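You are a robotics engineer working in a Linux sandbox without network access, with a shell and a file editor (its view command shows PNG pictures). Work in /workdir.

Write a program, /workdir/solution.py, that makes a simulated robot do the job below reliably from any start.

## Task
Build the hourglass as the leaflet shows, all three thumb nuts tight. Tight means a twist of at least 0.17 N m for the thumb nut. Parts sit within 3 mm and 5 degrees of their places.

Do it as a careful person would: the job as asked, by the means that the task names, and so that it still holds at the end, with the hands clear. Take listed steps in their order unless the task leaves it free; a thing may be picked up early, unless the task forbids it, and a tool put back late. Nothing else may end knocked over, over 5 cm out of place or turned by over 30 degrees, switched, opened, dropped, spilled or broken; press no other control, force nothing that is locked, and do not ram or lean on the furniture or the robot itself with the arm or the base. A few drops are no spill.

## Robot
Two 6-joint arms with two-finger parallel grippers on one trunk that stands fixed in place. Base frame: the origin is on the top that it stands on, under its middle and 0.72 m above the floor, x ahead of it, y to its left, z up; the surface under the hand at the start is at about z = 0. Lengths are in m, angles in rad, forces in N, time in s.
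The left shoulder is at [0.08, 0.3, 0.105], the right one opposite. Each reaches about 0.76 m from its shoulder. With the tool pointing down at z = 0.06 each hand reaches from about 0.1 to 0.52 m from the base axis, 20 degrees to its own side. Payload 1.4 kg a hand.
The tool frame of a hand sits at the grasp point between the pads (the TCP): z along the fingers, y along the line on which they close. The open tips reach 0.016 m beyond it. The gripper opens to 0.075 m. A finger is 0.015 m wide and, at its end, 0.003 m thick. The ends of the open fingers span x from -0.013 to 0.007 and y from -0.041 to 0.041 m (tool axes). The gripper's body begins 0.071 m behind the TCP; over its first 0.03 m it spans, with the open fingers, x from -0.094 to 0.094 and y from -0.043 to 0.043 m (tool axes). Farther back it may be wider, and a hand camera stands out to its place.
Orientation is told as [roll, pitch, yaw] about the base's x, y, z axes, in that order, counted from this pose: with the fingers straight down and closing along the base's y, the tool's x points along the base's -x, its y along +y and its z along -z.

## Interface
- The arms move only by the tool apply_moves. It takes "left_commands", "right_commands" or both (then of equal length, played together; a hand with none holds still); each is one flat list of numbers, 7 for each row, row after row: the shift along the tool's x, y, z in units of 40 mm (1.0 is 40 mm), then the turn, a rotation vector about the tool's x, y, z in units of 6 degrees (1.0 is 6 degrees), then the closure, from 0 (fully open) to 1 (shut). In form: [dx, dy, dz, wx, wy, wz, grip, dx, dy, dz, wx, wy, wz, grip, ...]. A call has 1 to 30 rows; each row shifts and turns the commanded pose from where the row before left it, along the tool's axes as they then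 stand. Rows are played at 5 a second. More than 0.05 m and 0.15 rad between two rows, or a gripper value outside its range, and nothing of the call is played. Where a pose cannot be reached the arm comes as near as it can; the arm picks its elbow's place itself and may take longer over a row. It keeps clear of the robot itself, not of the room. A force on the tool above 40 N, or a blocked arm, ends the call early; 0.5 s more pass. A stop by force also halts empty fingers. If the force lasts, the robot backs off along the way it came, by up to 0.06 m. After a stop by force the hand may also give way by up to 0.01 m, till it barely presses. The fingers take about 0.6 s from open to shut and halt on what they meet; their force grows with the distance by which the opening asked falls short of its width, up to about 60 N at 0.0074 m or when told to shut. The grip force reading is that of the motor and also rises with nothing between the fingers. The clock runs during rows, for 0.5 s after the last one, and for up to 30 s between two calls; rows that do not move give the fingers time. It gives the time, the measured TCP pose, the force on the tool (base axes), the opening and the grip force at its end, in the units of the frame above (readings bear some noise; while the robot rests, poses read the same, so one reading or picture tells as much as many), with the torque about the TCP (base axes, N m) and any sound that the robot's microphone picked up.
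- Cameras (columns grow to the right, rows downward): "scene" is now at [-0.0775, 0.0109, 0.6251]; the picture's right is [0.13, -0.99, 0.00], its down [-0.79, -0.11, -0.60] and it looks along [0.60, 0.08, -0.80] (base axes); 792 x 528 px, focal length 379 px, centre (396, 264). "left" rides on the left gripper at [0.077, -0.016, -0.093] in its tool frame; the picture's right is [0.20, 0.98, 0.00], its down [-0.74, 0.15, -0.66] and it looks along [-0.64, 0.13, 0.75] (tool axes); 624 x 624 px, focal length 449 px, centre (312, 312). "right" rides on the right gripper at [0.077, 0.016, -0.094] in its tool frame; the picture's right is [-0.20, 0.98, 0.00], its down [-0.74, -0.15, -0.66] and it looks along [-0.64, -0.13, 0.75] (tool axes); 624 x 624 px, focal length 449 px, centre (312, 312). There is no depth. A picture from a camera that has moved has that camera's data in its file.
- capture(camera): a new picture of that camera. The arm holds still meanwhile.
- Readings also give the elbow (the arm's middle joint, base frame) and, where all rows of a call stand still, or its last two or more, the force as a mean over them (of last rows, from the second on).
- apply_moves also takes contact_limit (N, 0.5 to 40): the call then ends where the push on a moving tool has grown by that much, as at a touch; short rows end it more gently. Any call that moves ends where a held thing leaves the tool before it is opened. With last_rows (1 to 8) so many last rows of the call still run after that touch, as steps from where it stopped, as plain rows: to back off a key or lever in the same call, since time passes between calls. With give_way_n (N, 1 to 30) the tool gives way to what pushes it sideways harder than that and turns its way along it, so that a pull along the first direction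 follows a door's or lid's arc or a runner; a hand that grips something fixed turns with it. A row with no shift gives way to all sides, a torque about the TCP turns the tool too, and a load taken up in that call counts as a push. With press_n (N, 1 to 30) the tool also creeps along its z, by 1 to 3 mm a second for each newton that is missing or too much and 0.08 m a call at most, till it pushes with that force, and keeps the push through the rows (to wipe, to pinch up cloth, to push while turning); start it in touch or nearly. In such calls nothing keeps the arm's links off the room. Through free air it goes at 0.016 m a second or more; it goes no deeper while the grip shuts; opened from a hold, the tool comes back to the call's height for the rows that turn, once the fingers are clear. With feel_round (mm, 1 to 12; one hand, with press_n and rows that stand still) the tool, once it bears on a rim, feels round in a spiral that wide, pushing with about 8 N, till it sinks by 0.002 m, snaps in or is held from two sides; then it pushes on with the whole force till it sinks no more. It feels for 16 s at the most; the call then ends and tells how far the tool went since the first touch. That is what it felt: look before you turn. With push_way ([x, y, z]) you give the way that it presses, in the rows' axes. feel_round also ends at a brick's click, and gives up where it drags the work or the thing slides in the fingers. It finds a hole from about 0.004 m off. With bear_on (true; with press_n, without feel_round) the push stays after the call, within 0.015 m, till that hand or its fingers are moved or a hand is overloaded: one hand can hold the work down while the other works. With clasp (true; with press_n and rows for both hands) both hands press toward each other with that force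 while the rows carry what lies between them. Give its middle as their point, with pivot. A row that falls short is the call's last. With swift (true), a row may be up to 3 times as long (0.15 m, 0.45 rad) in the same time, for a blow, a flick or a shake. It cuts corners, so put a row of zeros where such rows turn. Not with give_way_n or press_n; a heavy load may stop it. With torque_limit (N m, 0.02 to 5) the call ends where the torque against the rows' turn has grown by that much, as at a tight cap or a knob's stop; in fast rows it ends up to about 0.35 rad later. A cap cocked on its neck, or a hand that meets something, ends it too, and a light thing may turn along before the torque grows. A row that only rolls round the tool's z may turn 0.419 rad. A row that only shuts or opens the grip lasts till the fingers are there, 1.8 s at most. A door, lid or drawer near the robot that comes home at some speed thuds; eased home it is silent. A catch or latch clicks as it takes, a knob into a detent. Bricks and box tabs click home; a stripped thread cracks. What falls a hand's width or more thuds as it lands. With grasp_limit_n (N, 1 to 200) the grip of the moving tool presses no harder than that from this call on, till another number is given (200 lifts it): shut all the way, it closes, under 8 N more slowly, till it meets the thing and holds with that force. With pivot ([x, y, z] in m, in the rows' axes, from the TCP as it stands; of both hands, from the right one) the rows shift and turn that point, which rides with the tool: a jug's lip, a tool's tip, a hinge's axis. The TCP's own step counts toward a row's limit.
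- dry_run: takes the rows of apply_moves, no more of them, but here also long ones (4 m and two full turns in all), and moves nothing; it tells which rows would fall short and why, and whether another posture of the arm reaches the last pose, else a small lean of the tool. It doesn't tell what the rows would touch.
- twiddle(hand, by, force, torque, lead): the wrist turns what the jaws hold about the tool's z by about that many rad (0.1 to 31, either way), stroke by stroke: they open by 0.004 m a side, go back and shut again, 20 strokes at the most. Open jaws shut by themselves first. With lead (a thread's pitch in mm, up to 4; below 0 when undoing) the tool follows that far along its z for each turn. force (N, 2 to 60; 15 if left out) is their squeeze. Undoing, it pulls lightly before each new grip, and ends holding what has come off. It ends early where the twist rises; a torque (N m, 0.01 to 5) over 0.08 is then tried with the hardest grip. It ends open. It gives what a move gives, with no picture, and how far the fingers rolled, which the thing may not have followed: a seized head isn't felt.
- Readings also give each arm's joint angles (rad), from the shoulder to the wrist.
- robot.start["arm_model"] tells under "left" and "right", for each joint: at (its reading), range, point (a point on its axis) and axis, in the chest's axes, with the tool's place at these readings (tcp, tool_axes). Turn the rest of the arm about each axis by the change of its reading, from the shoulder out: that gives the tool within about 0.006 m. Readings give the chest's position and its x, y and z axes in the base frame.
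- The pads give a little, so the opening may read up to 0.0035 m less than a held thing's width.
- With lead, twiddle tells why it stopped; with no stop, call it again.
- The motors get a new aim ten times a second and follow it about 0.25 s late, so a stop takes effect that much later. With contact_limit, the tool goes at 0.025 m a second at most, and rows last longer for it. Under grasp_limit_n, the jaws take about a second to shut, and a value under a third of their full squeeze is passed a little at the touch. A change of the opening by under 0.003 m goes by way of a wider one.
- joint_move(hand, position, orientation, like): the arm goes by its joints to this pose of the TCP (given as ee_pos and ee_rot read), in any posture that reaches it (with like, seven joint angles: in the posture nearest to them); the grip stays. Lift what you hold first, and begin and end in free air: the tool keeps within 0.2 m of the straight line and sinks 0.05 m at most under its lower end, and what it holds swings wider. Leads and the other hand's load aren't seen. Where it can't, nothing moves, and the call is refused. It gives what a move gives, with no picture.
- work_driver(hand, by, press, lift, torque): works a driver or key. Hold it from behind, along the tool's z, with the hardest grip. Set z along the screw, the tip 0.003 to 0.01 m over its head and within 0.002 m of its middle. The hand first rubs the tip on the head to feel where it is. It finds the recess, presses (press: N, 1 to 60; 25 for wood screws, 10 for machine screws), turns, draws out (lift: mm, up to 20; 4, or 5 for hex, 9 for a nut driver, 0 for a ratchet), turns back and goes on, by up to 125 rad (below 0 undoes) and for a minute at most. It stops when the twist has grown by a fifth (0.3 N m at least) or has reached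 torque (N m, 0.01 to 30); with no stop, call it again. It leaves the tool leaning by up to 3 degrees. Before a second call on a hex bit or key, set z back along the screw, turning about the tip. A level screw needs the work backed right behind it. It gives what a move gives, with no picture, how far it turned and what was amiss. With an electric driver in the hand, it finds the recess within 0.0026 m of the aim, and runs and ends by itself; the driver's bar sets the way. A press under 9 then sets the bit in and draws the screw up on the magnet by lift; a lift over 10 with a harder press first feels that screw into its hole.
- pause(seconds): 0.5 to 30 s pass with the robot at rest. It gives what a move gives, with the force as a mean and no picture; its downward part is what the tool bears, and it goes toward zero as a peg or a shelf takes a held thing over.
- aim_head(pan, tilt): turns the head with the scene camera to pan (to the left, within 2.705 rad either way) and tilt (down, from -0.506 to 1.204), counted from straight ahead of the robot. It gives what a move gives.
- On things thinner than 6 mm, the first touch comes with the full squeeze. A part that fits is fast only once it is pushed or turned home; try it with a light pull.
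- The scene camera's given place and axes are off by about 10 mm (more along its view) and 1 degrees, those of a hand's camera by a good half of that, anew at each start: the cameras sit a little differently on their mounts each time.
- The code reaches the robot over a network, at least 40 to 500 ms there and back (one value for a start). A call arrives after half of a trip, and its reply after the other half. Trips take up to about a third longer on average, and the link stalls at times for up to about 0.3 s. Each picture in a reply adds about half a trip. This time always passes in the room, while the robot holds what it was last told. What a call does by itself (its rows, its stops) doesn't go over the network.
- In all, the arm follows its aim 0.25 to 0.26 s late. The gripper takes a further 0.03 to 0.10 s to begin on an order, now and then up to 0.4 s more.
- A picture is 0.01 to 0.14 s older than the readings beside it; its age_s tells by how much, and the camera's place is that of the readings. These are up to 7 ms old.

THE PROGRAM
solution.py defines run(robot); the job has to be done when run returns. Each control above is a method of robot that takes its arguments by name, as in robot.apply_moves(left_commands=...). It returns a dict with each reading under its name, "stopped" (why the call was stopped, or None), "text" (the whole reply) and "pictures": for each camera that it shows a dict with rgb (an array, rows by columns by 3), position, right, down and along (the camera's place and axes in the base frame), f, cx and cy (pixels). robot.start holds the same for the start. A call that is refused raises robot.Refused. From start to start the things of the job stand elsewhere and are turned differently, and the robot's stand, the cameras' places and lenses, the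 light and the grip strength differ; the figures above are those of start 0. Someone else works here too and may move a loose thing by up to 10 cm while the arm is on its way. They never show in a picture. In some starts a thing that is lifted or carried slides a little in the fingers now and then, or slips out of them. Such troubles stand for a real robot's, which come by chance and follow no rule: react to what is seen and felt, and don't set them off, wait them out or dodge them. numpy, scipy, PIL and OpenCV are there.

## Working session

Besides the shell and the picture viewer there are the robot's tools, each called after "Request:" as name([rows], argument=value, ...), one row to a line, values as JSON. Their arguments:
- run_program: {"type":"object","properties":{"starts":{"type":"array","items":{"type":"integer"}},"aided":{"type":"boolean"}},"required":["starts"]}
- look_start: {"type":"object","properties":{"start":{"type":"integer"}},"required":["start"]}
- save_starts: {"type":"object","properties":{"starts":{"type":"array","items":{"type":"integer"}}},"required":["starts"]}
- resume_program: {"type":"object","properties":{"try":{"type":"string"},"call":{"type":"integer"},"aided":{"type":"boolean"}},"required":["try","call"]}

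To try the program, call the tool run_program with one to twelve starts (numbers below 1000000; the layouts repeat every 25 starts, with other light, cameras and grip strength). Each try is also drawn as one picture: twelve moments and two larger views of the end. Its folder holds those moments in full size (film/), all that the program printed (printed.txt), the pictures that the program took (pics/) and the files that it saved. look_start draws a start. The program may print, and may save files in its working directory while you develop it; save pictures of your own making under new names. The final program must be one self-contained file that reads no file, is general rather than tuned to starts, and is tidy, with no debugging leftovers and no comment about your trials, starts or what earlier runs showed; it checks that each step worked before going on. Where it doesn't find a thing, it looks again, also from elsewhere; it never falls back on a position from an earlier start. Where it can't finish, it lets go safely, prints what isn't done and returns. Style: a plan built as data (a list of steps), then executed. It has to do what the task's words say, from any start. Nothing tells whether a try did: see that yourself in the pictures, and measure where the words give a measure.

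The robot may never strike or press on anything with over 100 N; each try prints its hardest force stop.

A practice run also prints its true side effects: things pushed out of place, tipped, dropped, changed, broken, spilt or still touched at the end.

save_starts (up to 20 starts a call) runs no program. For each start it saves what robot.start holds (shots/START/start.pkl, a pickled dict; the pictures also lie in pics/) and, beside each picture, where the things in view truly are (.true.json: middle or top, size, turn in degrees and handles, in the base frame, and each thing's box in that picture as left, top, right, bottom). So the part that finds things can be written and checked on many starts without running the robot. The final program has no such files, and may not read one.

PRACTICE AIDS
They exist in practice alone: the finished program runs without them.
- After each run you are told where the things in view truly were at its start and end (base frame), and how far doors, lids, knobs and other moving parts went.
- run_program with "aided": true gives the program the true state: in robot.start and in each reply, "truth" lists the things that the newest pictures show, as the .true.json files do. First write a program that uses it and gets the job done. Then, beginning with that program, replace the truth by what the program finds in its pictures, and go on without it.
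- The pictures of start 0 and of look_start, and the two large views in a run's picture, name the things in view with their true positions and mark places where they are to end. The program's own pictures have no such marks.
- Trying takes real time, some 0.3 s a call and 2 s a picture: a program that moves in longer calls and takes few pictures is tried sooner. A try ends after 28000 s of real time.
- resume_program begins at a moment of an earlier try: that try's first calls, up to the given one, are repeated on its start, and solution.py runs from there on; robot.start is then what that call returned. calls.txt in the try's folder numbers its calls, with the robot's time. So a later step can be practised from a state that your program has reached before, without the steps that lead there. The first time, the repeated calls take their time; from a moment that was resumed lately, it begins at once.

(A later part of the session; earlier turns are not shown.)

```bash
cd /workdir; cat src/00_head.py src/10_geometry.py src/20_shapes.py src/30_kinematics.py
```

```text
"""Builds the hourglass of the leaflet with a two-armed robot.

The program keeps one estimate (a Kalman filter) of the errors of the arms and
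cameras and of the pose of every part. Each picture refines it by fitting the
outlines of the parts' models to the edges in the picture. Grasps and paths are
chosen against that estimate, and each step is checked by sight before the next
one begins. PLAN, at the end of the file, lists the steps.

Poses are 4x4 matrices. A twist is a shift and a rotation vector, six numbers.
"""
import itertools
from dataclasses import dataclass

import cv2
import numpy as np
from scipy.spatial import ConvexHull

cv2.setNumThreads(1)

MM = 0.001
DEG = np.pi / 180
X, Y, Z = range(3)
UP = np.array([0.0, 0.0, 1.0])


class Trouble(Exception):
    """A step did not go as meant; it may be tried again."""
# ---------------------------------------------------------------- geometry

def norm(vectors):
    return np.sqrt(np.square(vectors).sum(-1))


def unit(vectors):
    return vectors / (norm(vectors)[..., None] + 1e-12)


def dot(a, b):
    return (a * b).sum(-1)


def cross(a, b):
    return a[..., [1, 2, 0]] * b[..., [2, 0, 1]] - a[..., [2, 0, 1]] * b[..., [1, 2, 0]]


def wrap(angle, period=2 * np.pi):
    return (angle + period / 2) % period - period / 2


def turn(axis, angle):
    """Poses that turn about one coordinate axis."""
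    angle = np.asarray(angle, float)
    pose = np.zeros(angle.shape + (4, 4)) + np.eye(4)
    i, j = (axis + 1) % 3, (axis + 2) % 3
    pose[..., i, i] = pose[..., j, j] = np.cos(angle)
    pose[..., j, i] = np.sin(angle)
    pose[..., i, j] = -np.sin(angle)
    return pose


def shift(x=0.0, y=0.0, z=0.0):
    """Poses that only shift."""
    pose = np.zeros(np.broadcast(x, y, z).shape + (4, 4)) + np.eye(4)
    pose[..., 0, 3], pose[..., 1, 3], pose[..., 2, 3] = x, y, z
    return pose


def inverse(pose):
    return np.linalg.inv(pose)


def carry(pose, points):
    """The points of a frame in the frame's parent."""
    return points @ np.swapaxes(pose[..., :3, :3], -1, -2) + pose[..., None, :3, 3]


def skew(vectors):
    return cross(np.eye(3), np.asarray(vectors)[..., None, :])


def rotation(vectors):
    angle = norm(vectors)[..., None, None]
    k = skew(unit(vectors))
    return np.eye(3) + np.sin(angle) * k + (1 - np.cos(angle)) * k @ k


def rotation_vector(matrix):
    axis = np.array([matrix[2, 1] - matrix[1, 2], matrix[0, 2] - matrix[2, 0],
                     matrix[1, 0] - matrix[0, 1]]) / 2
    return unit(axis) * np.arctan2(norm(axis), (np.trace(matrix) - 1) / 2)


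def nudge(pose, twists):
    """The pose shifted, and turned about its own origin, along its parent's axes."""
    twists = np.asarray(twists, float)
    moved = np.tile(pose, twists.shape[:-1] + (1, 1))
    moved[..., :3, :3] = rotation(twists[..., 3:]) @ pose[:3, :3]
    moved[..., :3, 3] += twists[..., :3]
    return moved


def twist_to(goal, pose):
    """The twist that nudges the pose onto the goal."""
    return np.r_[goal[:3, 3] - pose[:3, 3], rotation_vector(goal[:3, :3] @ pose[:3, :3].T)]


def twist_about(point):
    """Maps a twist about the base's origin to the same motion about the point."""
    matrix = np.eye(6)
    matrix[:3, 3:] = -skew(point)
    return matrix


def twist_axes(pose):
    """Maps a twist in the pose's axes to its parent's axes."""
    return np.kron(np.eye(2), pose[:3, :3])


def lean(pose):
    """The angle between the pose's z axis and the vertical."""
    return np.arccos(np.clip(pose[..., 2, 2], -1, 1))


def heading(vector):
    return np.arctan2(vector[..., 1], vector[..., 0])


def circle(count):
    angles = np.arange(count) * 2 * np.pi / count
    return np.c_[np.cos(angles), np.sin(angles), np.zeros(count)]


COMPASS = unit(np.array([way for way in itertools.product((-1, 0, 1), repeat=3) if any(way)]))


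class Solid:
    """The convex hull of some points."""

    def __init__(self, corners):
        self.corners = np.array(corners, float)
        planes = np.unique(ConvexHull(self.corners).equations.round(7), axis=0)
        self.normals, self.offsets = planes[:, :3], planes[:, 3]
        self.sides = np.vstack([self.normals, COMPASS])
        self.extents = (self.corners @ self.sides.T).max(0)
        self.centre = (self.corners.max(0) + self.corners.min(0)) / 2
        self.radius = norm(self.corners - self.centre).max()

    @classmethod
    def box(cls, xs, ys, zs):
        return cls(list(itertools.product(xs, ys, zs)))

    @classmethod
    def prism(cls, rings, at=(0, 0), sides=8):
        """Encloses a round body given by (radius, height) rings."""
        rim = circle(sides) / np.cos(np.pi / sides)
        return cls(np.vstack([rim * radius + [*at, z] for radius, z in rings]))

    def distance(self, points):
        """A lower bound of the distance to the points; negative inside."""
        return (points @ self.sides.T - self.extents).max(-1)

    def crosses(self, eye, points, margin):
        """Which of the lines from the eye to the points pass through it."""
        height = self.normals @ eye + self.offsets - margin
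        slope = (points - eye) @ self.normals.T
        where = -height / np.where(abs(slope) < 1e-9, 1e-9, slope)
        enter = np.where(slope <= -1e-9, where, 0).max(1)
        leave = np.where(slope > -1e-9, where, 1).min(1)
        return np.maximum(enter, 0) < np.minimum(leave, 1)
# ------------------------------------------------------------------ shapes
# A part's frame lies in the middle of its underside, with z along its axis.

FOOT_HEIGHT = 18 * MM
RECESS_FLOOR = 13 * MM
ROD_TOP = 184 * MM
RODS = 51 * MM * circle(3)[:, :2]
COLUMN_LEVEL, TOP_LEVEL, NUT_LEVEL = 43 * MM, 161 * MM, 173 * MM
UPPER_RING_LEVEL = 155 * MM
BOARD_HEIGHT = 8 * MM

# Colours against the table's, as (warmth, greenness, lightness): mean, spread.
TINTS = {
    "brass": ((0.95, 0.21, -0.5), (0.40, 0.08, 0.7)),
    "cork": ((0.58, 0.03, -0.25), (0.15, 0.05, 0.5)),
    "walnut": ((0.62, -0.04, -1.1), (0.22, 0.06, 0.45)),
    "black": ((0.12, 0.0, -1.7), (0.22, 0.08, 0.55)),
    "marble": ((0.01, 0.0, 0.3), (0.08, 0.04, 0.25)),
    "wood": ((0.42, 0.02, -0.05), (0.13, 0.04, 0.45)),
    "paper": ((0.16, 0.01, 0.15), (0.08, 0.04, 0.35)),
    "leaf": ((0.25, 0.45, -0.7), (0.35, 0.2, 0.7)),
    "sand": ((0.0, 0.0, -0.55), (0.12, 0.04, 0.3)),
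}


class Shape:
    """What a kind of thing looks like and how much room it takes."""

    def __init__(self, name, height, radius, tint, spacing, mass=0.0):
        self.name, self.height, self.radius = name, height, radius
        self.tint, self.spacing, self.mass = tint, spacing, mass
        self.edges = np.zeros((0, 4, 3))  # point, tangent, normals of the two faces
        self.crisp = np.zeros(0, bool)    # which edges show against the shape itself
        self.glass = None                 # the (radius, z) profile of a body of glass
        self.flanks = np.zeros((0, 6))    # axis x, y, radius, z, normal's radial and z part
        self.skin = np.zeros((0, 2, 3))   # point and normal where it shows its tint
        self.balls = np.zeros((0, 4))     # centre and radius
        self.solids = []

    def lathe(self, profile, at=(0, 0), tinted=True, spacing=None):
        """Adds a round surface. The (radius, z) profile in mm runs out, up and in."""
        spacing = spacing or self.spacing
        profile = np.array(profile, float) * MM
        steps = np.diff(profile, axis=0)
        normals = unit(steps[:, ::-1] * [1, -1])
        for start, step, normal in zip(profile, steps, normals):
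            count = max(1, round(norm(step) / spacing))
            rings = start + step * (np.arange(count)[:, None] + 0.5) / count
            if normal[0] > 0.05:
                flanks = [[*at, *ring, *normal] for ring in rings]
                self.flanks = np.vstack([self.flanks, flanks])
            if tinted and normal[0] > -0.5:
                for radius, z in rings[count // 4::2]:
                    out = circle(8)
                    skin = np.stack([out * radius + [*at, z], out * normal[0] + UP * normal[1]], 1)
                    self.skin = np.vstack([self.skin, skin])
        for (radius, z), before, after in zip(profile[1:], normals, normals[1:]):
            bend = before[0] * after[1] - before[1] * after[0]
            if bend > 0.1:
                if min(before[0], after[0]) < -0.5:
                    before = after = max(before, after, key=lambda normal: normal[0])
                self.rim(radius, z, before, after, at, spacing, bend > 0.8)
        return self

    def add_edges(self, edges, crisp=True):
        self.edges = np.vstack([self.edges, edges])
        self.crisp = np.r_[self.crisp, np.full(len(edges), crisp)]
        return self

    def rim(self, radius, z, before, after, at, spacing, crisp=True):
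        out = circle(max(10, round(2 * np.pi * radius / spacing)))
        faces = [out * normal[0] + UP * normal[1] for normal in (before, after)]
        return self.add_edges(np.stack([out * radius + [*at, z], cross(UP, out), *faces], 1), crisp)

    def line(self, start, end, face, other_face):
        count = max(1, round(norm(end - start) / self.spacing))
        edges = [[start + (end - start) * (i + 0.5) / count, unit(end - start), face, other_face]
                 for i in range(count)]
        return self.add_edges(edges)

    def sheet(self, corner, across, along):
        """Adds a flat rectangle whose front is the side of across x along."""
        front = unit(cross(across, along))
        corners = corner + np.array([0 * across, across, across + along, along])
        for start, end in zip(corners, np.roll(corners, -1, 0)):
            self.line(start, end, front, -unit(cross(front, end - start)))
        spots = itertools.product(np.linspace(0.06, 0.94, 5), repeat=2)
        self.skin = np.array([[corner + a * across + b * along, front] for a, b in spots])
        self.solids.append(Solid(np.vstack([corners, corners - 2 * MM * front])))
        return self

    def add_balls(self, centres, radius):
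        centres = np.reshape(centres, (-1, 3))
        self.balls = np.vstack([self.balls, np.c_[centres, np.full(len(centres), radius)]])
        return self

    def pillar(self, radius, low, high, at=(0, 0)):
        """Takes up the room of an upright cylinder."""
        self.solids.append(Solid.prism([(radius, low), (radius, high)], at,
                                       16 if radius > 0.03 else 8))
        size = min(radius, (high - low) / 2)
        if size > 0.7 * radius:
            count = int((high - low) / max(radius, 5 * MM)) + 1
            heights = np.linspace(low + 0.7 * size, high - 0.7 * size, count)
            return self.add_balls([[*at, z] for z in heights], radius)
        for ring in np.arange(radius - size, 0.01, -3 * size):
            self.add_balls(circle(int(4.5 * ring / size)) * ring + [*at, low + size], size)
        return self

    def outline(self, eye):
        """Points of the outline seen from the eye, with the normals that lie across it.

        The third result marks the points that border on the background.
        """
        points, tangents, faces = self.edges[:, 0], self.edges[:, 1], self.edges[:, 2:]
        rays = unit(eye - points)
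        facing = dot(faces, rays[:, None])
        across = unit(cross(rays, tangents))
        across *= np.where(dot(across, faces.sum(1)) < 0, -1, 1)[:, None]
        border = facing.min(1) < 0
        shown = np.where(self.crisp, facing.max(1) > 0.12, border & (facing.max(1) > 0))

        axis, (radius, z, outward, upward) = self.flanks[:, :2], self.flanks[:, 2:].T
        away = eye[:2] - axis
        cosine = (radius - upward / outward * (eye[2] - z)) / (norm(away) + 1e-9)
        grazed = np.tile(abs(cosine) < 0.97, 2)
        half = np.arccos(np.clip(cosine, -1, 1))
        angles = (heading(away) + np.array([half, -half])).reshape(2, -1, 1)
        out = np.concatenate([np.cos(angles), np.sin(angles), 0 * angles], -1)
        limbs = (out * radius[:, None] + np.c_[axis, z]).reshape(-1, 3)
        normals = (out * outward[:, None] + UP * upward[:, None]).reshape(-1, 3)
        points = np.vstack([points[shown], limbs[grazed]])
        kept = slice(None) if self.glass is None else ~self.against_glass(eye, points)
        return (points[kept], np.vstack([across[shown], normals[grazed]])[kept],
                np.r_[border[shown], np.ones(grazed.sum(), bool)][kept])

    def against_glass(self, eye, points):
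        """Which points have the glass body in front of or behind them."""
        spots = points + np.linspace(-0.12, 0.12, 41)[:, None, None] * unit(eye - points)
        radii = np.interp(spots[..., 2], *self.glass.T[::-1], left=0, right=0)
        return (norm(spots[..., :2]) < radii - 0.5 * MM).any(0)

    def patches(self, eye):
        """Points that show the tint to the eye."""
        points, normals = self.skin[:, 0], self.skin[:, 1]
        points = points[dot(normals, unit(eye - points)) > 0.45]
        return points[::1 + len(points) // 30]


def tube(name, radius, bore, height, tint, spacing, mass):
    shape = Shape(name, height * MM, radius * MM, tint, spacing * MM, mass)
    shape.lathe([(bore, 1), (bore, 0), (radius, 0), (radius, height), (bore, height),
                 (bore, height - 1)])
    return shape.pillar(radius * MM, 0, height * MM)


def make_foot():
    shape = Shape("marble foot", ROD_TOP, 67 * MM, "brass", 7 * MM, 0.9)
    shape.lathe([(67, 0), (67, 18), (21, 18), (21, 13)], tinted=False)
    shape.pillar(67 * MM, 0, FOOT_HEIGHT)
    for rod in RODS:
        shape.lathe([(2.5, 20), (2.5, 184), (0, 184)], rod)
        shape.pillar(2.5 * MM, FOOT_HEIGHT, ROD_TOP, rod)
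    return shape


def make_top():
    shape = Shape("marble top", 12 * MM, 67 * MM, "brass", 6 * MM, 0.45)
    shape.lathe([(60, 0), (67, 0), (67, 12), (15.5, 12), (15.5, 10)], tinted=False)
    for rod in RODS:
        shape.lathe([(5.7, 12), (3.5, 12)], rod)
        shape.rim(5.7 * MM, 12 * MM, (0, 1), (0, 1), rod, 3 * MM)
    return shape.pillar(67 * MM, 0, 12 * MM)


def make_bulb():
    half = [(0, 0), (10.5, 0), (12, 1.2), (12, 11.1), (23.4, 14.1), (27.7, 21.3), (28.2, 34.3),
            (23.7, 47), (9.4, 65.3), (3.2, 72.2)]
    profile = half + [(radius, 152 - z) for radius, z in half[::-1]]
    shape = Shape("glass bulb", 152 * MM, 27.5 * MM, "sand", 4 * MM, 0.15).lathe(profile)
    shape.glass = np.array(profile) * MM
    shape.skin = shape.skin[abs(shape.skin[:, 0, 2] - 28 * MM) < 14 * MM]
    for flip, base in ((1, 0), (-1, shape.height)):
        shape.solids.append(Solid.prism([(r * MM, base + flip * z * MM) for r, z in half[4:]]))
        for radius, z in ((12, 7), (27.5, 33), (20, 47), (10, 63)):
            shape.add_balls([0, 0, base + flip * z * MM], radius * MM)
    return shape


def make_nut():
    shape = Shape("thumb nut", 18 * MM, 12.2 * MM, "black", 2.5 * MM, 0.01)
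    shape.lathe([(4, 0), (12.2, 0), (12.2, 11.5), (10.5, 14), (7.5, 16.3), (4, 17.6), (0, 18)])
    return shape.pillar(12.2 * MM, 0, 18 * MM)


def make_leaflet():
    """It faces along its y axis; its frame lies under the middle of its lower edge."""
    across, along = np.array([-0.42, 0, 0]), np.array([0, -0.153, 0.263])
    shape = Shape("leaflet", 0.265, 0.21, "paper", 20 * MM).sheet(-across / 2, across, along)
    behind = -10 * MM * unit(cross(across, along))
    spots = itertools.product(np.linspace(-0.48, 0.48, 21), np.linspace(0.03, 0.97, 14))
    return shape.add_balls([a * across + b * along + behind for a, b in spots], 12 * MM)


def make_board():
    shape = Shape("parts board", BOARD_HEIGHT, 0.11, "wood", 10 * MM)
    return shape.sheet(np.array([-0.09, -0.07, BOARD_HEIGHT]), np.array([0.18, 0, 0]),
                       np.array([0, 0.14, 0]))


def make_plant():
    shape = Shape("plant", 0.21, 0.07, "black", 8 * MM)
    shape.lathe([(20, 0), (36, 0), (36, 45), (33, 45)])
    return shape.add_balls([0, 0, 0.03], 0.042).add_balls([[0, 0, 0.1], [0, 0, 0.15]], 0.07)


def make_fingertips():
    """The edges that a hand's camera sees of its own open fingers, in the tool's frame."""
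    shape = Shape("fingertips", 16 * MM, 40 * MM, "black", 1.2 * MM)
    front = unit(np.array([1.0, 0, -1]))
    for side in (1, -1):
        for ends in (((4.5, 37.5, 14.55), (-4.5, 37.5, 14.25)),
                     ((-10.7, 37.5, 8), (-19.9, 37.5, -3)), ((6.6, 40.2, 13), (6.6, 43.3, -4))):
            shape.line(*np.array(ends) * [MM, side * MM, MM], front, front)
    return shape


FOOT, TOP, BULB, NUT = make_foot(), make_top(), make_bulb(), make_nut()
CORK = tube("cork ring", 20, 13, 12, "cork", 4, 0.003)
COLLAR = tube("brass collar", 9.8, 3.3, 25, "brass", 2.5, 0.06)
COLUMN = tube("walnut column", 8, 3.3, 118, "walnut", 4, 0.015)
LEAFLET, BOARD, PLANT = make_leaflet(), make_board(), make_plant()
OPEN_FINGERS = make_fingertips()
DISC = Shape("marble disc", 15 * MM, 67 * MM, "marble", 9 * MM).lathe(
    [(67, 14), (67, 15), (19, 15), (19, 14)])
# -------------------------------------------------------------- kinematics
# Joints: base turn, shoulder, elbow, wrist pitch, wrist yaw, roll.

SHOULDER, UPPER_ARM, FOREARM, BEND = (0.02, 0.0, 0.105), 0.264, 0.2522, 0.2402
WRIST, HAND, CRANK = 0.074, 0.166, 0.044
CHAIN = [(shift(), Z), (shift(*SHOULDER), Y), (shift(z=UPPER_ARM) @ turn(Y, -BEND), Y),
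         (shift(z=FOREARM) @ turn(Y, BEND), Y), (shift(z=WRIST), X), (shift(), Z)]
TOOL = len(CHAIN)
LOWEST = np.array([-2.55, -1.536, 0.035, -1.536, -1.536, -2.059])
HIGHEST = np.array([2.55, 2.059, 3.054, 1.536, 1.536, 2.059])
POINT_DOWN = turn(Y, np.pi)
FULL_GAP = 75 * MM
PAD = np.array([0.5 * MM, 0, 9 * MM])   # the spot of the fingertips that bears on a part


def link_frames(base, joints):
    """The frames of the six links and of the tool."""
    frame, frames = shift(*base), []
    for i, (offset, axis) in enumerate(CHAIN):
        frame = frame @ offset @ turn(axis, joints[..., i])
        frames.append(frame)
    return np.stack(frames + [frame @ shift(CRANK, 0, HAND)], -3)


def joint_twists(base, joints):
    """One column for each joint: its motion as a twist about the base's origin."""
    frames = link_frames(base, joints)
    axes = np.array([frames[i, :3, axis] for i, (_, axis) in enumerate(CHAIN)])
    return np.vstack([cross(frames[:TOOL, :3, 3], axes).T, axes.T])


def solve_joints(base, tools):
    """The joints for tool poses, and their room to the nearest limit (below 0: no way)."""
    wrist = (tools @ shift(-CRANK, 0, -HAND))[..., :3, 3] - base
    azimuth = heading(wrist)
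    along = (turn(Z, -azimuth) @ tools)[..., :3, 2]
    pitch = np.arctan2(along[..., 0], along[..., 2]) % (2 * np.pi)
    yaw = -np.arcsin(np.clip(along[..., 1], -1, 1))
    out = norm(wrist[..., :2]) - SHOULDER[0] - WRIST * np.sin(pitch)
    up = wrist[..., 2] - SHOULDER[2] - WRIST * np.cos(pitch)
    cosine = (out ** 2 + up ** 2 - UPPER_ARM ** 2 - FOREARM ** 2) / (2 * UPPER_ARM * FOREARM)
    fold = np.arccos(np.clip(cosine, -1, 1))
    shoulder = np.arctan2(out, up) - np.arctan2(FOREARM * np.sin(fold),
                                                UPPER_ARM + FOREARM * np.cos(fold))
    rest = turn(X, -yaw) @ turn(Y, -pitch) @ turn(Z, -azimuth) @ tools
    joints = np.stack([azimuth, shoulder, fold + BEND, pitch - shoulder - fold - BEND, yaw,
                       heading(rest[..., :3, 0])], -1)
    return joints, np.minimum(joint_room(joints), 5 * (0.995 - cosine))


def joint_room(joints):
    return np.minimum(joints - LOWEST, HIGHEST - joints).min(-1)


def hand_axes(azimuth, tilt):
    """Fingers leaning toward the azimuth; the camera is below for a positive tilt."""
    return turn(Z, azimuth) @ turn(Y, -np.asarray(tilt)) @ POINT_DOWN


def finger(sections, side):
    """A stretch of a finger from (z, least x, thickness) sections in mm."""
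    return Solid([[x * MM, side * y * MM, z * MM] for z, least, thickness in sections
                  for x in (least, 7) for y in (0, thickness)])


FINGERTIPS = {side: finger([(16, -7, 3), (-12, -28, 7)], side) for side in (1, -1)}
FINGER_ROOTS = {side: finger([(-12, -28, 7), (-56, -90, 25), (-70, -94, 25)], side)
                for side in (1, -1)}
PALM = Solid.box((-0.094, 0.008), (-0.043, 0.043), (-0.1, -0.07))
MOTOR = Solid.prism([(0.03, -0.2), (0.03, -0.1)], (-CRANK, 0))
LINKS = [(1, Solid.box((-0.035, 0.035), (-0.045, 0.045), (-0.03, UPPER_ARM + 0.03))),
         (2, Solid.box((-0.075, 0.03), (-0.035, 0.035), (-0.02, FOREARM + 0.02))),
         (3, Solid.box((-0.095, 0.03), (-0.033, 0.033), (-0.03, WRIST + 0.033)))]
CAMERA_STALK = Solid([[x + dx, y, z + dz] for x, z in ((-0.015, -0.125), (0.085, -0.112))
                      for y in (-0.014, 0.014) for dx, dz in ((0, -0.007), (0, 0.007))])
```

```bash
cd /workdir; cat src/40_vision.py
```

```text
# ------------------------------------------------------------------ vision
# In this section poses and twists are in the camera's frame.

TILE = 0.08
SURE = 0.78   # a share of the outline on edges that leaves no doubt
SCATTER = np.random.default_rng(0).standard_normal((2400, 6)).clip(-2.8, 2.8)
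SCATTER[0] = 0
OPPONENTS = np.float32([[1, 0, -1], [-0.5, 1, -0.5], [1 / 3, 1 / 3, 1 / 3]])
EDGE_CHANNELS = np.float32([[0.7], [1.5], [1.0]]) * OPPONENTS


def blur(image, sigma):
    return cv2.GaussianBlur(image, (0, 0), sigma)


class Picture:
    """A picture, with maps of where it has edges and where it has a tint."""

    def __init__(self, shot):
        self.rgb = blur(shot["rgb"].astype(np.float32), 0.7)
        self.size = np.array(self.rgb.shape[1::-1])
        self.focal = shot["f"]
        self.centre = np.array([shot["cx"], shot["cy"]]) - 0.5
        self.tone = cv2.transform(np.log(self.rgb + 8), OPPONENTS)
        self.table_tone = np.zeros(3)
        self.maps = {}

    def project(self, points):
        return self.centre + self.focal * points[..., :2] / np.maximum(points[..., 2:], 0.01)

    def shows(self, points, border=4):
        pixels = self.project(points)
        inside = (pixels > border) & (pixels < self.size - 1 - border)
        return inside.all(-1) & (points[..., 2] > 0.03)

    def grain(self, level):
        """Edge directions, as doubled angles so that a jumble averages to nothing."""
        if ("grain", level) not in self.maps:
            if level == 1:
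                channels = cv2.transform(np.log(self.rgb + 25), EDGE_CHANNELS)
                dx, dy = (cv2.Sobel(channels, -1, i, 1 - i, scale=1 / 8) for i in (1, 0))
                xx, yy, xy = (cv2.transform(a * b, np.ones((1, 3)))
                              for a, b in ((dx, dx), (dy, dy), (dx, dy)))
                field = np.dstack([xx - yy, 2 * xy]) / (xx + yy + 0.022 ** 2)[..., None]
                field = blur(field, 0.7)
            else:
                field = blur(self.grain(1), 0.8 * level) * np.float32(0.55 + 0.4 * level)
            self.maps["grain", level] = field
        return self.maps["grain", level]

    def tint(self, name):
        if name not in self.maps:
            mean, spread = TINTS[name]
            off = (self.tone - np.float32(self.table_tone + mean)) / np.float32(spread)
            self.maps[name] = np.exp(-0.5 * cv2.transform(off * off, np.ones((1, 3))))
        return self.maps[name]

    def lookup(self, image, x, y, z):
        """A map's values where these points appear."""
        scale, centre = np.float32(self.focal) / np.maximum(z, 0.01), np.float32(self.centre)
        return cv2.remap(image, x * scale + centre[0], y * scale + centre[1], cv2.INTER_NEAREST)

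    def nearest_edges(self, pixels, normals, reach):
        """How far along each normal the best edge lies, and how strong it is."""
        steps = np.arange(-reach - 1.5, reach + 1.51, 0.5)
        spots = (pixels[:, None] + steps[:, None] * normals[:, None]).astype(np.float32)
        colours = cv2.remap(self.rgb, spots[..., 0], spots[..., 1], cv2.INTER_LINEAR,
                            borderMode=cv2.BORDER_REPLICATE) @ EDGE_CHANNELS.T
        slope = norm(colours[:, 3:] - colours[:, :-3]) / 1.5
        before, peak, after = slope[:, :-2], slope[:, 1:-1], slope[:, 2:]
        where = steps[2:-3] + 0.25
        strength = np.minimum(peak / (colours[:, 2:-3, 2] + 25) / 0.08, 1)
        strength = strength * ((peak > before) & (peak >= after) & (strength > 0.15))
        best = (np.arange(len(pixels)),
                (strength * np.exp(-0.8 * (where / reach) ** 2)).argmax(1))
        bend = np.minimum(before[best] - 2 * peak[best] + after[best], -1e-6)
        between = np.clip(0.25 * (before[best] - after[best]) / bend, -0.25, 0.25)
        return where[best[1]] + between, strength[best]


@dataclass
class Sighting:
    """A shape fitted to a picture."""
    pose: np.ndarray
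    shown: float = 0.0        # share of the outline that the camera could see
    support: float = 0.0      # share of that which lies on edges
    tint: float = 0.0         # how well the colour fits
    information: np.ndarray = None
    pull: np.ndarray = None

    def convincing(self, shape, strictly=False):
        least_tint = -1 if shape in (FOOT, TOP, BULB) else 0.1
        return (self.shown > (0.45 if strictly else 0.25) and self.tint > least_tint
                and self.support > (0.55 if strictly else 0.5))

    def softened(self, sigmas):
        """Its pose, information and pull, allowing for errors that the picture can't show."""
        soften = np.linalg.inv(np.eye(6) + self.information * sigmas ** 2)
        return self.pose, soften @ self.information, soften @ self.pull

    def surprise(self, pose, covariance):
        """The squared number of deviations by which it differs from the expected pose."""
        values, vectors = np.linalg.eigh(self.information)
        root = (vectors * np.sqrt(np.maximum(values, 0))).T
        misfit = root @ twist_to(self.pose, pose)
        return misfit @ np.linalg.solve(np.eye(6) + root @ covariance @ root.T, misfit)


class Matcher:
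    """Fits one shape to one picture, leaving out what the screens hide."""

    def __init__(self, picture, shape, screens=()):
        self.picture, self.shape, self.screens = picture, shape, screens

    def visible(self, points):
        shown = self.picture.shows(points)
        if not shown.any():
            return shown
        rays = unit(points)
        middle = unit(rays[shown].mean(0))
        cone = np.arccos(min(1, (rays[shown] @ middle).min()))
        for solid, into, centre, margin in self.screens:
            width = np.arcsin(min(1, (solid.radius + margin) / norm(centre)))
            if width > 1.5 or np.arccos(min(1, unit(centre) @ middle)) < cone + width:
                ends = carry(into, points - (2.5 * MM + 1.5 * margin) * rays)
                shown &= ~solid.crosses(into[:3, 3], ends, margin)
        return shown

    def outline(self, pose):
        """The visible outline: points, normals across it, border marks, visible share."""
        points, across, border = self.shape.outline(inverse(pose)[:3, 3])
        points, across = carry(pose, points), across @ pose[:3, :3].T
        shown = self.visible(points)
        return points[shown], across[shown], border[shown], shown.sum() / max(len(shown), 1)

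    def sensitivity(self, pose, points, across):
        """Pixels that each outline point moves along its normal for a twist."""
        scale = self.picture.focal / (points[:, 2] * norm(across[:, :2]))
        return scale[:, None] * np.c_[across, cross(points - pose[:3, 3], across)]

    def agreement(self, pose, moves, level):
        """For each move of the shape, how well the edges and how well the colours agree."""
        points, across, border, _ = self.outline(pose)
        if len(points) < 6:
            return np.zeros((2, len(moves)))
        rows = np.float32(moves[:, :3]).transpose(1, 0, 2).reshape(-1, 4)

        def read(image, spots):
            moved = rows @ np.float32([*spots.T, np.ones(len(spots))])
            return self.picture.lookup(image, *moved.reshape(3, len(moves), -1))

        some = slice(None, None, 1 + len(points) // 70)
        doubled = 2 * heading(across[some])
        directions = np.float32([np.cos(doubled), np.sin(doubled)]).T.ravel()
        grain = read(self.picture.grain(level), points[some]).reshape(len(moves), -1)
        edges = grain @ directions / len(doubled)

        patches = carry(pose, self.shape.patches(inverse(pose)[:3, 3]))
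        patches = patches[self.visible(patches)]
        if len(patches) < 3 or not border.any():
            return edges, np.zeros(len(moves))
        tint = self.picture.tint(self.shape.tint)
        halo = (points + across * 4 * points[:, 2:] / self.picture.focal)[border]
        return edges, (read(tint, patches).mean(1)
                       - 0.5 * read(tint, halo[::1 + len(halo) // 20]).mean(1))

    def search(self, pose, covariance):
        """A few twists, of those that the covariance allows, that agree best; coarse to fine."""
        points, across, _, _ = self.outline(pose)
        values, vectors = np.linalg.eigh(covariance)
        root = vectors * np.sqrt(np.maximum(values, 0))
        _, spread, axes = np.linalg.svd(self.sensitivity(pose, points, across) @ root,
                                        full_matrices=False)
        spread, root = spread / np.sqrt(len(points)) + 1e-9, root @ axes.T
        if spread[0] < 0.7:
            return np.zeros((1, 6))
        level = next((n for n in (1, 2, 4) if np.maximum(1, 3 * spread / n).prod() < 2400), 8)
        count = int(np.clip(4 * np.maximum(1, 3 * spread / level).prod(), 200, 2400))
        tries = 1.2 * SCATTER[:count] * (spread > 0.4)
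        for level in (n for n in (8, 4, 2, 1, 1) if n <= level):
            edges, tint = self.agreement(pose, nudge(pose, tries @ root.T) @ inverse(pose), level)
            order = np.argsort(0.008 * dot(tries, tries) - edges - 0.5 * tint)
            kept = tries[order[:1]]
            for other in tries[order[1:60]]:
                if len(kept) < 8 and norm((kept - other) * spread).min() > level:
                    kept = np.vstack([kept, other])
            jitter = SCATTER[:600 // len(kept)] * np.minimum(0.7, 0.6 * level / spread)
            tries = (kept[:, None] + jitter * (spread > 0.4)).reshape(-1, 6)
        return kept[:4] @ root.T

    def fit(self, pose, covariance):
        """Finds the shape near the pose."""
        best = Sighting(pose)
        for twist in self.search(pose, covariance) if len(self.outline(pose)[0]) >= 8 else ():
            best = max(best, self.refine(pose, covariance, twist), key=lambda s: s.support)
            if best.support > SURE:
                break
        return best

    def refine(self, pose, covariance, twist):
        """Draws the outline onto the nearest edges."""
        swell, reach = 0.0, 4.0
        for _ in range(14):
            fitted = nudge(pose, twist)
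            points, across, border, shown = self.outline(fitted)
            if len(points) < 8:
                return Sighting(pose)
            normals = unit(across[:, :2])
            pixels = self.picture.project(points) + swell * border[:, None] * normals
            offsets, strength = self.picture.nearest_edges(pixels, normals, reach)
            spacing = self.shape.spacing * self.picture.focal / points[:, 2]
            weights = (strength * np.minimum(1, spacing / 4) / 0.6 ** 2
                       / (1 + (offsets / (0.4 * reach)) ** 2) ** 2)
            weights *= min(1, 130 / (weights.sum() + 1e-9))
            # Blur makes outlines look a little fatter or thinner: one more unknown.
            rows = np.c_[self.sensitivity(fitted, points, across), border]
            normal, pull = rows.T @ (weights[:, None] * rows), rows.T @ (weights * offsets)
            stiffness, swelling = normal[6, 6] + 0.25 ** -2, pull[6] - swell * 0.25 ** -2
            information = normal[:6, :6] - np.outer(normal[6, :6], normal[6, :6]) / stiffness
            pull = pull[:6] - normal[6, :6] * swelling / stiffness
            step = np.linalg.solve(np.eye(6) + covariance @ information, covariance @ pull - twist)
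            twist, swell = twist + step, swell + (swelling - normal[6, :6] @ step) / stiffness
            if abs(rows[:, :6] @ step).max() < 0.15 * reach:
                if reach < 2:
                    break
                reach -= 1.25
        edges, tint = self.agreement(fitted, np.eye(4)[None], 1)
        close = np.minimum(1, 2.5 * strength) * (abs(offsets) < 0.9)
        return Sighting(fitted, shown, (close.mean() + edges[0]) / 2, tint[0], information, pull)

    def scan(self, table, rests, tiles, size, level):
        """Slides resting poses over tiles of the table; gives (score, pose, rest), best first."""
        found = []
        tint = self.picture.tint(self.shape.tint)
        reach = size / 2 + self.shape.radius
        block = np.array(list(itertools.product((-reach, reach), (-reach, reach), (0, 0.05))))
        for tile in tiles:
            corners = carry(table, block + [*tile, 0])
            pixels = self.picture.project(corners).clip(0, self.picture.size).astype(int)
            (left, top), (right, bottom) = pixels.min(0), pixels.max(0)
            if size >= TILE and (tint[top:bottom, left:right] > 0.4).sum() < 12:
                continue
            count = int(size * self.picture.focal / max(corners[:, 2].mean(), 0.2) / level) + 2
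            grid = np.array(list(itertools.product(np.linspace(-size, size, count) / 2, repeat=2)))
            moves = shift(*table[:3, :2] @ grid.T)
            for rest in rests:
                pose = table @ shift(*tile) @ rest.pose
                scores = sum(self.agreement(pose, moves, level))
                for _ in range(2):
                    best = scores.argmax()
                    found.append((scores[best], moves[best] @ pose, rest))
                    scores[norm(grid - grid[best]) < 0.02] = -1
        return sorted(found, key=lambda entry: -entry[0])
```

```bash
cd /workdir; cat src/50_estimate.py src/60_arm.py
```

```text
# ---------------------------------------------------------------- estimate

class Estimate:
    """The joint covariance of small errors in all that is estimated."""

    def __init__(self):
        self.covariance = np.zeros((0, 0))
        self.members = []

    def enrol(self, member, sigmas):
        slot = slice(len(self.covariance), len(self.covariance) + len(sigmas))
        self.covariance = np.pad(self.covariance, (0, len(sigmas)))
        self.members.append(member)
        self.loosen(slot, sigmas)
        return slot

    def loosen(self, slot, sigmas, keep=1.0):
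        """Adds doubt (deviations, or a matrix of them) after scaling what there was by keep."""
        root = np.diag(sigmas) if np.ndim(sigmas) == 1 else sigmas
        keep = np.broadcast_to(keep, len(root))
        self.covariance[slot] *= keep[:, None]
        self.covariance[:, slot] *= keep
        self.covariance[slot, slot] += root @ root.T

    def replace(self, slot, rows):
        """Some errors become a linear function of all the present ones."""
        self.covariance[slot] = rows @ self.covariance
        self.covariance[:, slot] = self.covariance @ rows.T

    def fuse(self, misfit, information, pull=0.0):
        """Takes in a measurement; misfit() gives its Jacobian and residual."""
        total = np.zeros(len(self.covariance))
        for _ in range(3):
            rows, residual = misfit()
            linked = self.covariance @ rows.T
            gain = linked @ np.linalg.inv(np.eye(len(rows)) + information @ rows @ linked)
            step = gain @ (information @ (residual + rows @ total) + pull) - total
            total += step
            for member in self.members:
                member.correct(step[member.slot])
            if abs(step).max() < 0.004:
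                break
        self.covariance -= gain @ information @ linked.T
        self.covariance = (self.covariance + self.covariance.T) / 2


class Posed:
    """Anything with a pose in the base frame."""

    def pose_in(self, other):
        return inverse(other.pose) @ self.pose


class Anchor(Posed):
    """A frame whose pose is taken as exact."""

    def __init__(self, estimate):
        self.estimate, self.pose = estimate, np.eye(4)

    def jacobian(self):
        return np.zeros((6, len(self.estimate.covariance)))


class Frame(Posed):
    """A frame with an uncertain pose on its parent."""

    def __init__(self, parent, local, sigmas):
        self.estimate, self.parent, self.local = parent.estimate, parent, local
        self.slot = self.estimate.enrol(self, sigmas)

    @property
    def pose(self):
        return self.parent.pose @ self.local

    def correct(self, step):
        if self.local is not None:
            self.local = nudge(self.local, step)

    def jacobian(self):
        """Its motion, as a twist about the base's origin, for each error."""
        rows = self.parent.jacobian()
        rows[:, self.slot] += twist_about(-self.pose[:3, 3]) @ twist_axes(self.parent.pose)
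        return rows

    def jacobian_in(self, other):
        """Its motion about its own origin as another frame sees it."""
        return (twist_axes(other.pose).T @ twist_about(self.pose[:3, 3])
                @ (self.jacobian() - other.jacobian()))

    def covariance_in(self, other):
        rows = self.jacobian_in(other)
        return rows @ self.estimate.covariance @ rows.T

    def attach(self, parent):
        """From now on it moves with this parent."""
        self.estimate.replace(self.slot, self.jacobian_in(parent))
        self.parent, self.local = parent, self.pose_in(parent)

    def put(self, parent, local, sigmas):
        """Starts afresh from this pose."""
        self.parent, self.local = parent, local
        self.estimate.loosen(self.slot, sigmas, keep=0.0)

    def loosen(self, sigmas):
        self.estimate.loosen(self.slot, sigmas)

    def measure(self, other, pose, information, pull=0.0):
        """Takes in that it has this pose in the other frame."""
        self.estimate.fuse(lambda: (self.jacobian_in(other), twist_to(pose, self.pose_in(other))),
                           information, pull)


def doubt(across=0.0, up=0.0, tilt=0.0, spin=0.0):
    """Standard deviations of a twist, from mm and degrees."""
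    return np.array([across * MM, across * MM, up * MM, tilt * DEG, tilt * DEG, spin * DEG])


class Thing(Frame):
    """A part or a piece of the surroundings; its local pose is None until it is found."""

    def __init__(self, base, shape):
        super().__init__(base, None, np.zeros(6))
        self.shape = shape
        self.misses = 0       # pictures in a row that should have shown it and did not
        self.sightings = 0
        self.seen_at = -1     # the number of the last picture that showed it
        self.seen_near = False
        self.fitted = False   # whether it is in its place in the hourglass

    @property
    def found(self):
        return self.local is not None

    @property
    def middle(self):
        return (self.pose @ shift(z=self.shape.height / 2))[:3, 3]

    def leeway(self):
        """How it may stir unseen, as a matrix of deviations in its parent's axes."""
        if isinstance(self.parent, Arm):
            in_the_pads = np.array([1.5 * MM, 0.3 * MM, 1.5 * MM, 0.7 * DEG, 2 * DEG, 0.7 * DEG])
            return twist_about(self.local[:3, 3] - PAD) * in_the_pads
        if isinstance(self.parent, Thing):
            return np.diag(doubt(0.7, 1.0, 0.7, 0.5))
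        return np.diag(doubt(1.5, 0.02, 0.02, 1.0))
# -------------------------------------------------------------------- arms

CAMERA_AXES = np.array([[0.203, 0.9792, 0], [-0.7384, 0.1531, -0.6567], [-0.6431, 0.1332, 0.7541]])
CAMERA_PLACES = {"left": (0.0773, -0.0161, -0.094), "right": (0.0775, 0.016, -0.0925)}
CAMERA_BODY = Solid.box((-0.016, 0.016), (-0.016, 0.016), (-0.026, 0.002))
LINK_MASSES = [(1, 1.3, (0, 0, UPPER_ARM / 2)), (2, 1.0, (0, 0, FOREARM / 2)),
               (3, 0.45, (0, 0, WRIST / 2)), (5, 0.9, (0.008, 0, 0.06))]
OFFSET_DOUBT = np.array([1.5, 1.8, 2.0, 2.2, 2.0, 2.5]) * DEG
SLACK_DOUBT = np.array([0.1, 0.12, 0.15, 0.2, 0.15, 0.2]) * DEG
FLEX = np.array([0, 0.05, 0.2, 0.3, 0.2, 0]) * DEG    # per N m
FLEX_DOUBT = np.array([0, 0.08, 0.25, 0.5, 0.4, 0.4]) * DEG


def orthonormal(matrix):
    left, _, right = np.linalg.svd(matrix)
    return left @ right


def camera_pose(position, axes):
    pose = shift(*position)
    pose[:3, :3] = orthonormal(np.array(axes, float).T)
    return pose


class Arm(Posed):
    """An arm: what its motors read, where it truly is, and what it was last told.

    A true joint angle is the motor's plus a fixed offset, a slack that changes
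    with the posture, and a flex that grows with the weight on the joint.
    """

    def __init__(self, estimate, side, reading):
        self.estimate, self.side = estimate, side
        self.sign = 1 if side == "left" else -1
        self.base = np.array([0.06, 0.3 * self.sign, 0.0])
        self.errors = np.array([np.zeros(6), np.zeros(6), FLEX])
        self.slot = estimate.enrol(self, np.r_[OFFSET_DOUBT, SLACK_DOUBT, FLEX_DOUBT])
        mirror = np.array([[1, self.sign, 1]])
        self.mount = camera_pose(CAMERA_PLACES[side], CAMERA_AXES * mirror * [[self.sign], [1], [1]])
        self.camera = Frame(self, self.mount, doubt(5.5, 5.5, 0.45, 0.45))
        self.tips = Frame(self, np.eye(4), np.zeros(6))
        self.knows_tips = False
        self.held = self.motors = None
        self.read(reading)

    def tool_at(self, joints):
        return link_frames(self.base, joints)[..., TOOL, :, :]

    def solve(self, tools):
        return solve_joints(self.base, tools)

    def read(self, reading):
        roll, pitch, yaw = reading[self.side + "_ee_rot"]
        self.gap = reading[self.side + "_finger_gap"]
        self.note(shift(*reading[self.side + "_ee_pos"])
                  @ turn(Z, yaw) @ turn(Y, pitch) @ turn(X, roll) @ POINT_DOWN)

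    def note(self, tool):
        """Takes in the tool's pose as the motors tell it."""
        motors = self.solve(tool)[0]
        if self.motors is not None:
            keep = np.exp(-norm(motors - self.motors) / 0.8 - 0.002)
            self.estimate.loosen(slice(self.slot.start + 6, self.slot.start + 12),
                                 SLACK_DOUBT * np.sqrt(1 - keep ** 2), keep)
            self.errors[1] *= keep
        self.motors = motors
        self.torques = self.weight_torques(motors) + self.load_torques(motors)
        self.correct(np.zeros(18))

    def torques_of(self, joints, masses):
        frames, twists = link_frames(self.base, joints), joint_twists(self.base, joints)
        torques = np.zeros(6)
        for link, mass, centre in masses:
            point = (frames[link] @ shift(*centre))[:3, 3]
            torques[:link + 1] -= 9.81 * mass * (twist_about(point) @ twists)[2, :link + 1]
        return torques

    def weight_torques(self, joints):
        return self.torques_of(joints, LINK_MASSES)

    def load_torques(self, joints):
        if self.held is None:
            return np.zeros(6)
        centre = (self.held.local @ shift(z=min(self.held.shape.height / 2, 0.05)))[:3, 3]
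        return self.torques_of(joints, [(TOOL, self.held.shape.mass, centre)])

    def motors_for(self, joints):
        """The motor angles that give these true joint angles."""
        offset, slack, flex = self.errors
        return joints - offset - slack - flex * (self.weight_torques(joints)
                                                 + self.load_torques(joints))

    def correct(self, step):
        self.errors += step.reshape(3, 6)
        offset, slack, flex = self.errors
        self.joints = self.motors + offset + slack + flex * self.torques
        self.frames = link_frames(self.base, self.joints)
        self.pose = self.frames[TOOL]
        self.twists = joint_twists(self.base, self.joints)

    def jacobian(self):
        rows = np.zeros((6, len(self.estimate.covariance)))
        rows[:, self.slot] = np.c_[self.twists, self.twists, self.twists * self.torques]
        return rows

    def body(self, gap):
        """Its solids as (name, link, pose on the link, solid)."""
        parts = [("link", link, np.eye(4), solid) for link, solid in LINKS]
        parts += [("palm", TOOL, np.eye(4), solid) for solid in (PALM, MOTOR)]
        parts.append(("camera", TOOL, self.camera.local, CAMERA_BODY))
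        parts.append(("camera", TOOL, shift(0, self.mount[1, 3] / 2, 0), CAMERA_STALK))
        for side in (1, -1):
            aside = shift(y=side * gap / 2)
            parts += [("tip", TOOL, aside, FINGERTIPS[side]),
                      ("finger", TOOL, aside, FINGER_ROOTS[side])]
        return parts

    def balls(self):
        """Roughly the room that it takes, for the other arm."""
        knots = np.vstack([self.base, self.frames[[1, 2, 3, 5], :3, 3],
                           carry(self.pose, np.array([[-CRANK, 0, -0.07], [0, 0, -0.03]]))])
        centres = np.vstack([np.linspace(a, b, 6) for a, b in zip(knots, knots[1:])]
                            + [self.camera.pose[:3, 3]])
        return np.c_[centres, np.full(len(centres), 0.07)]
```

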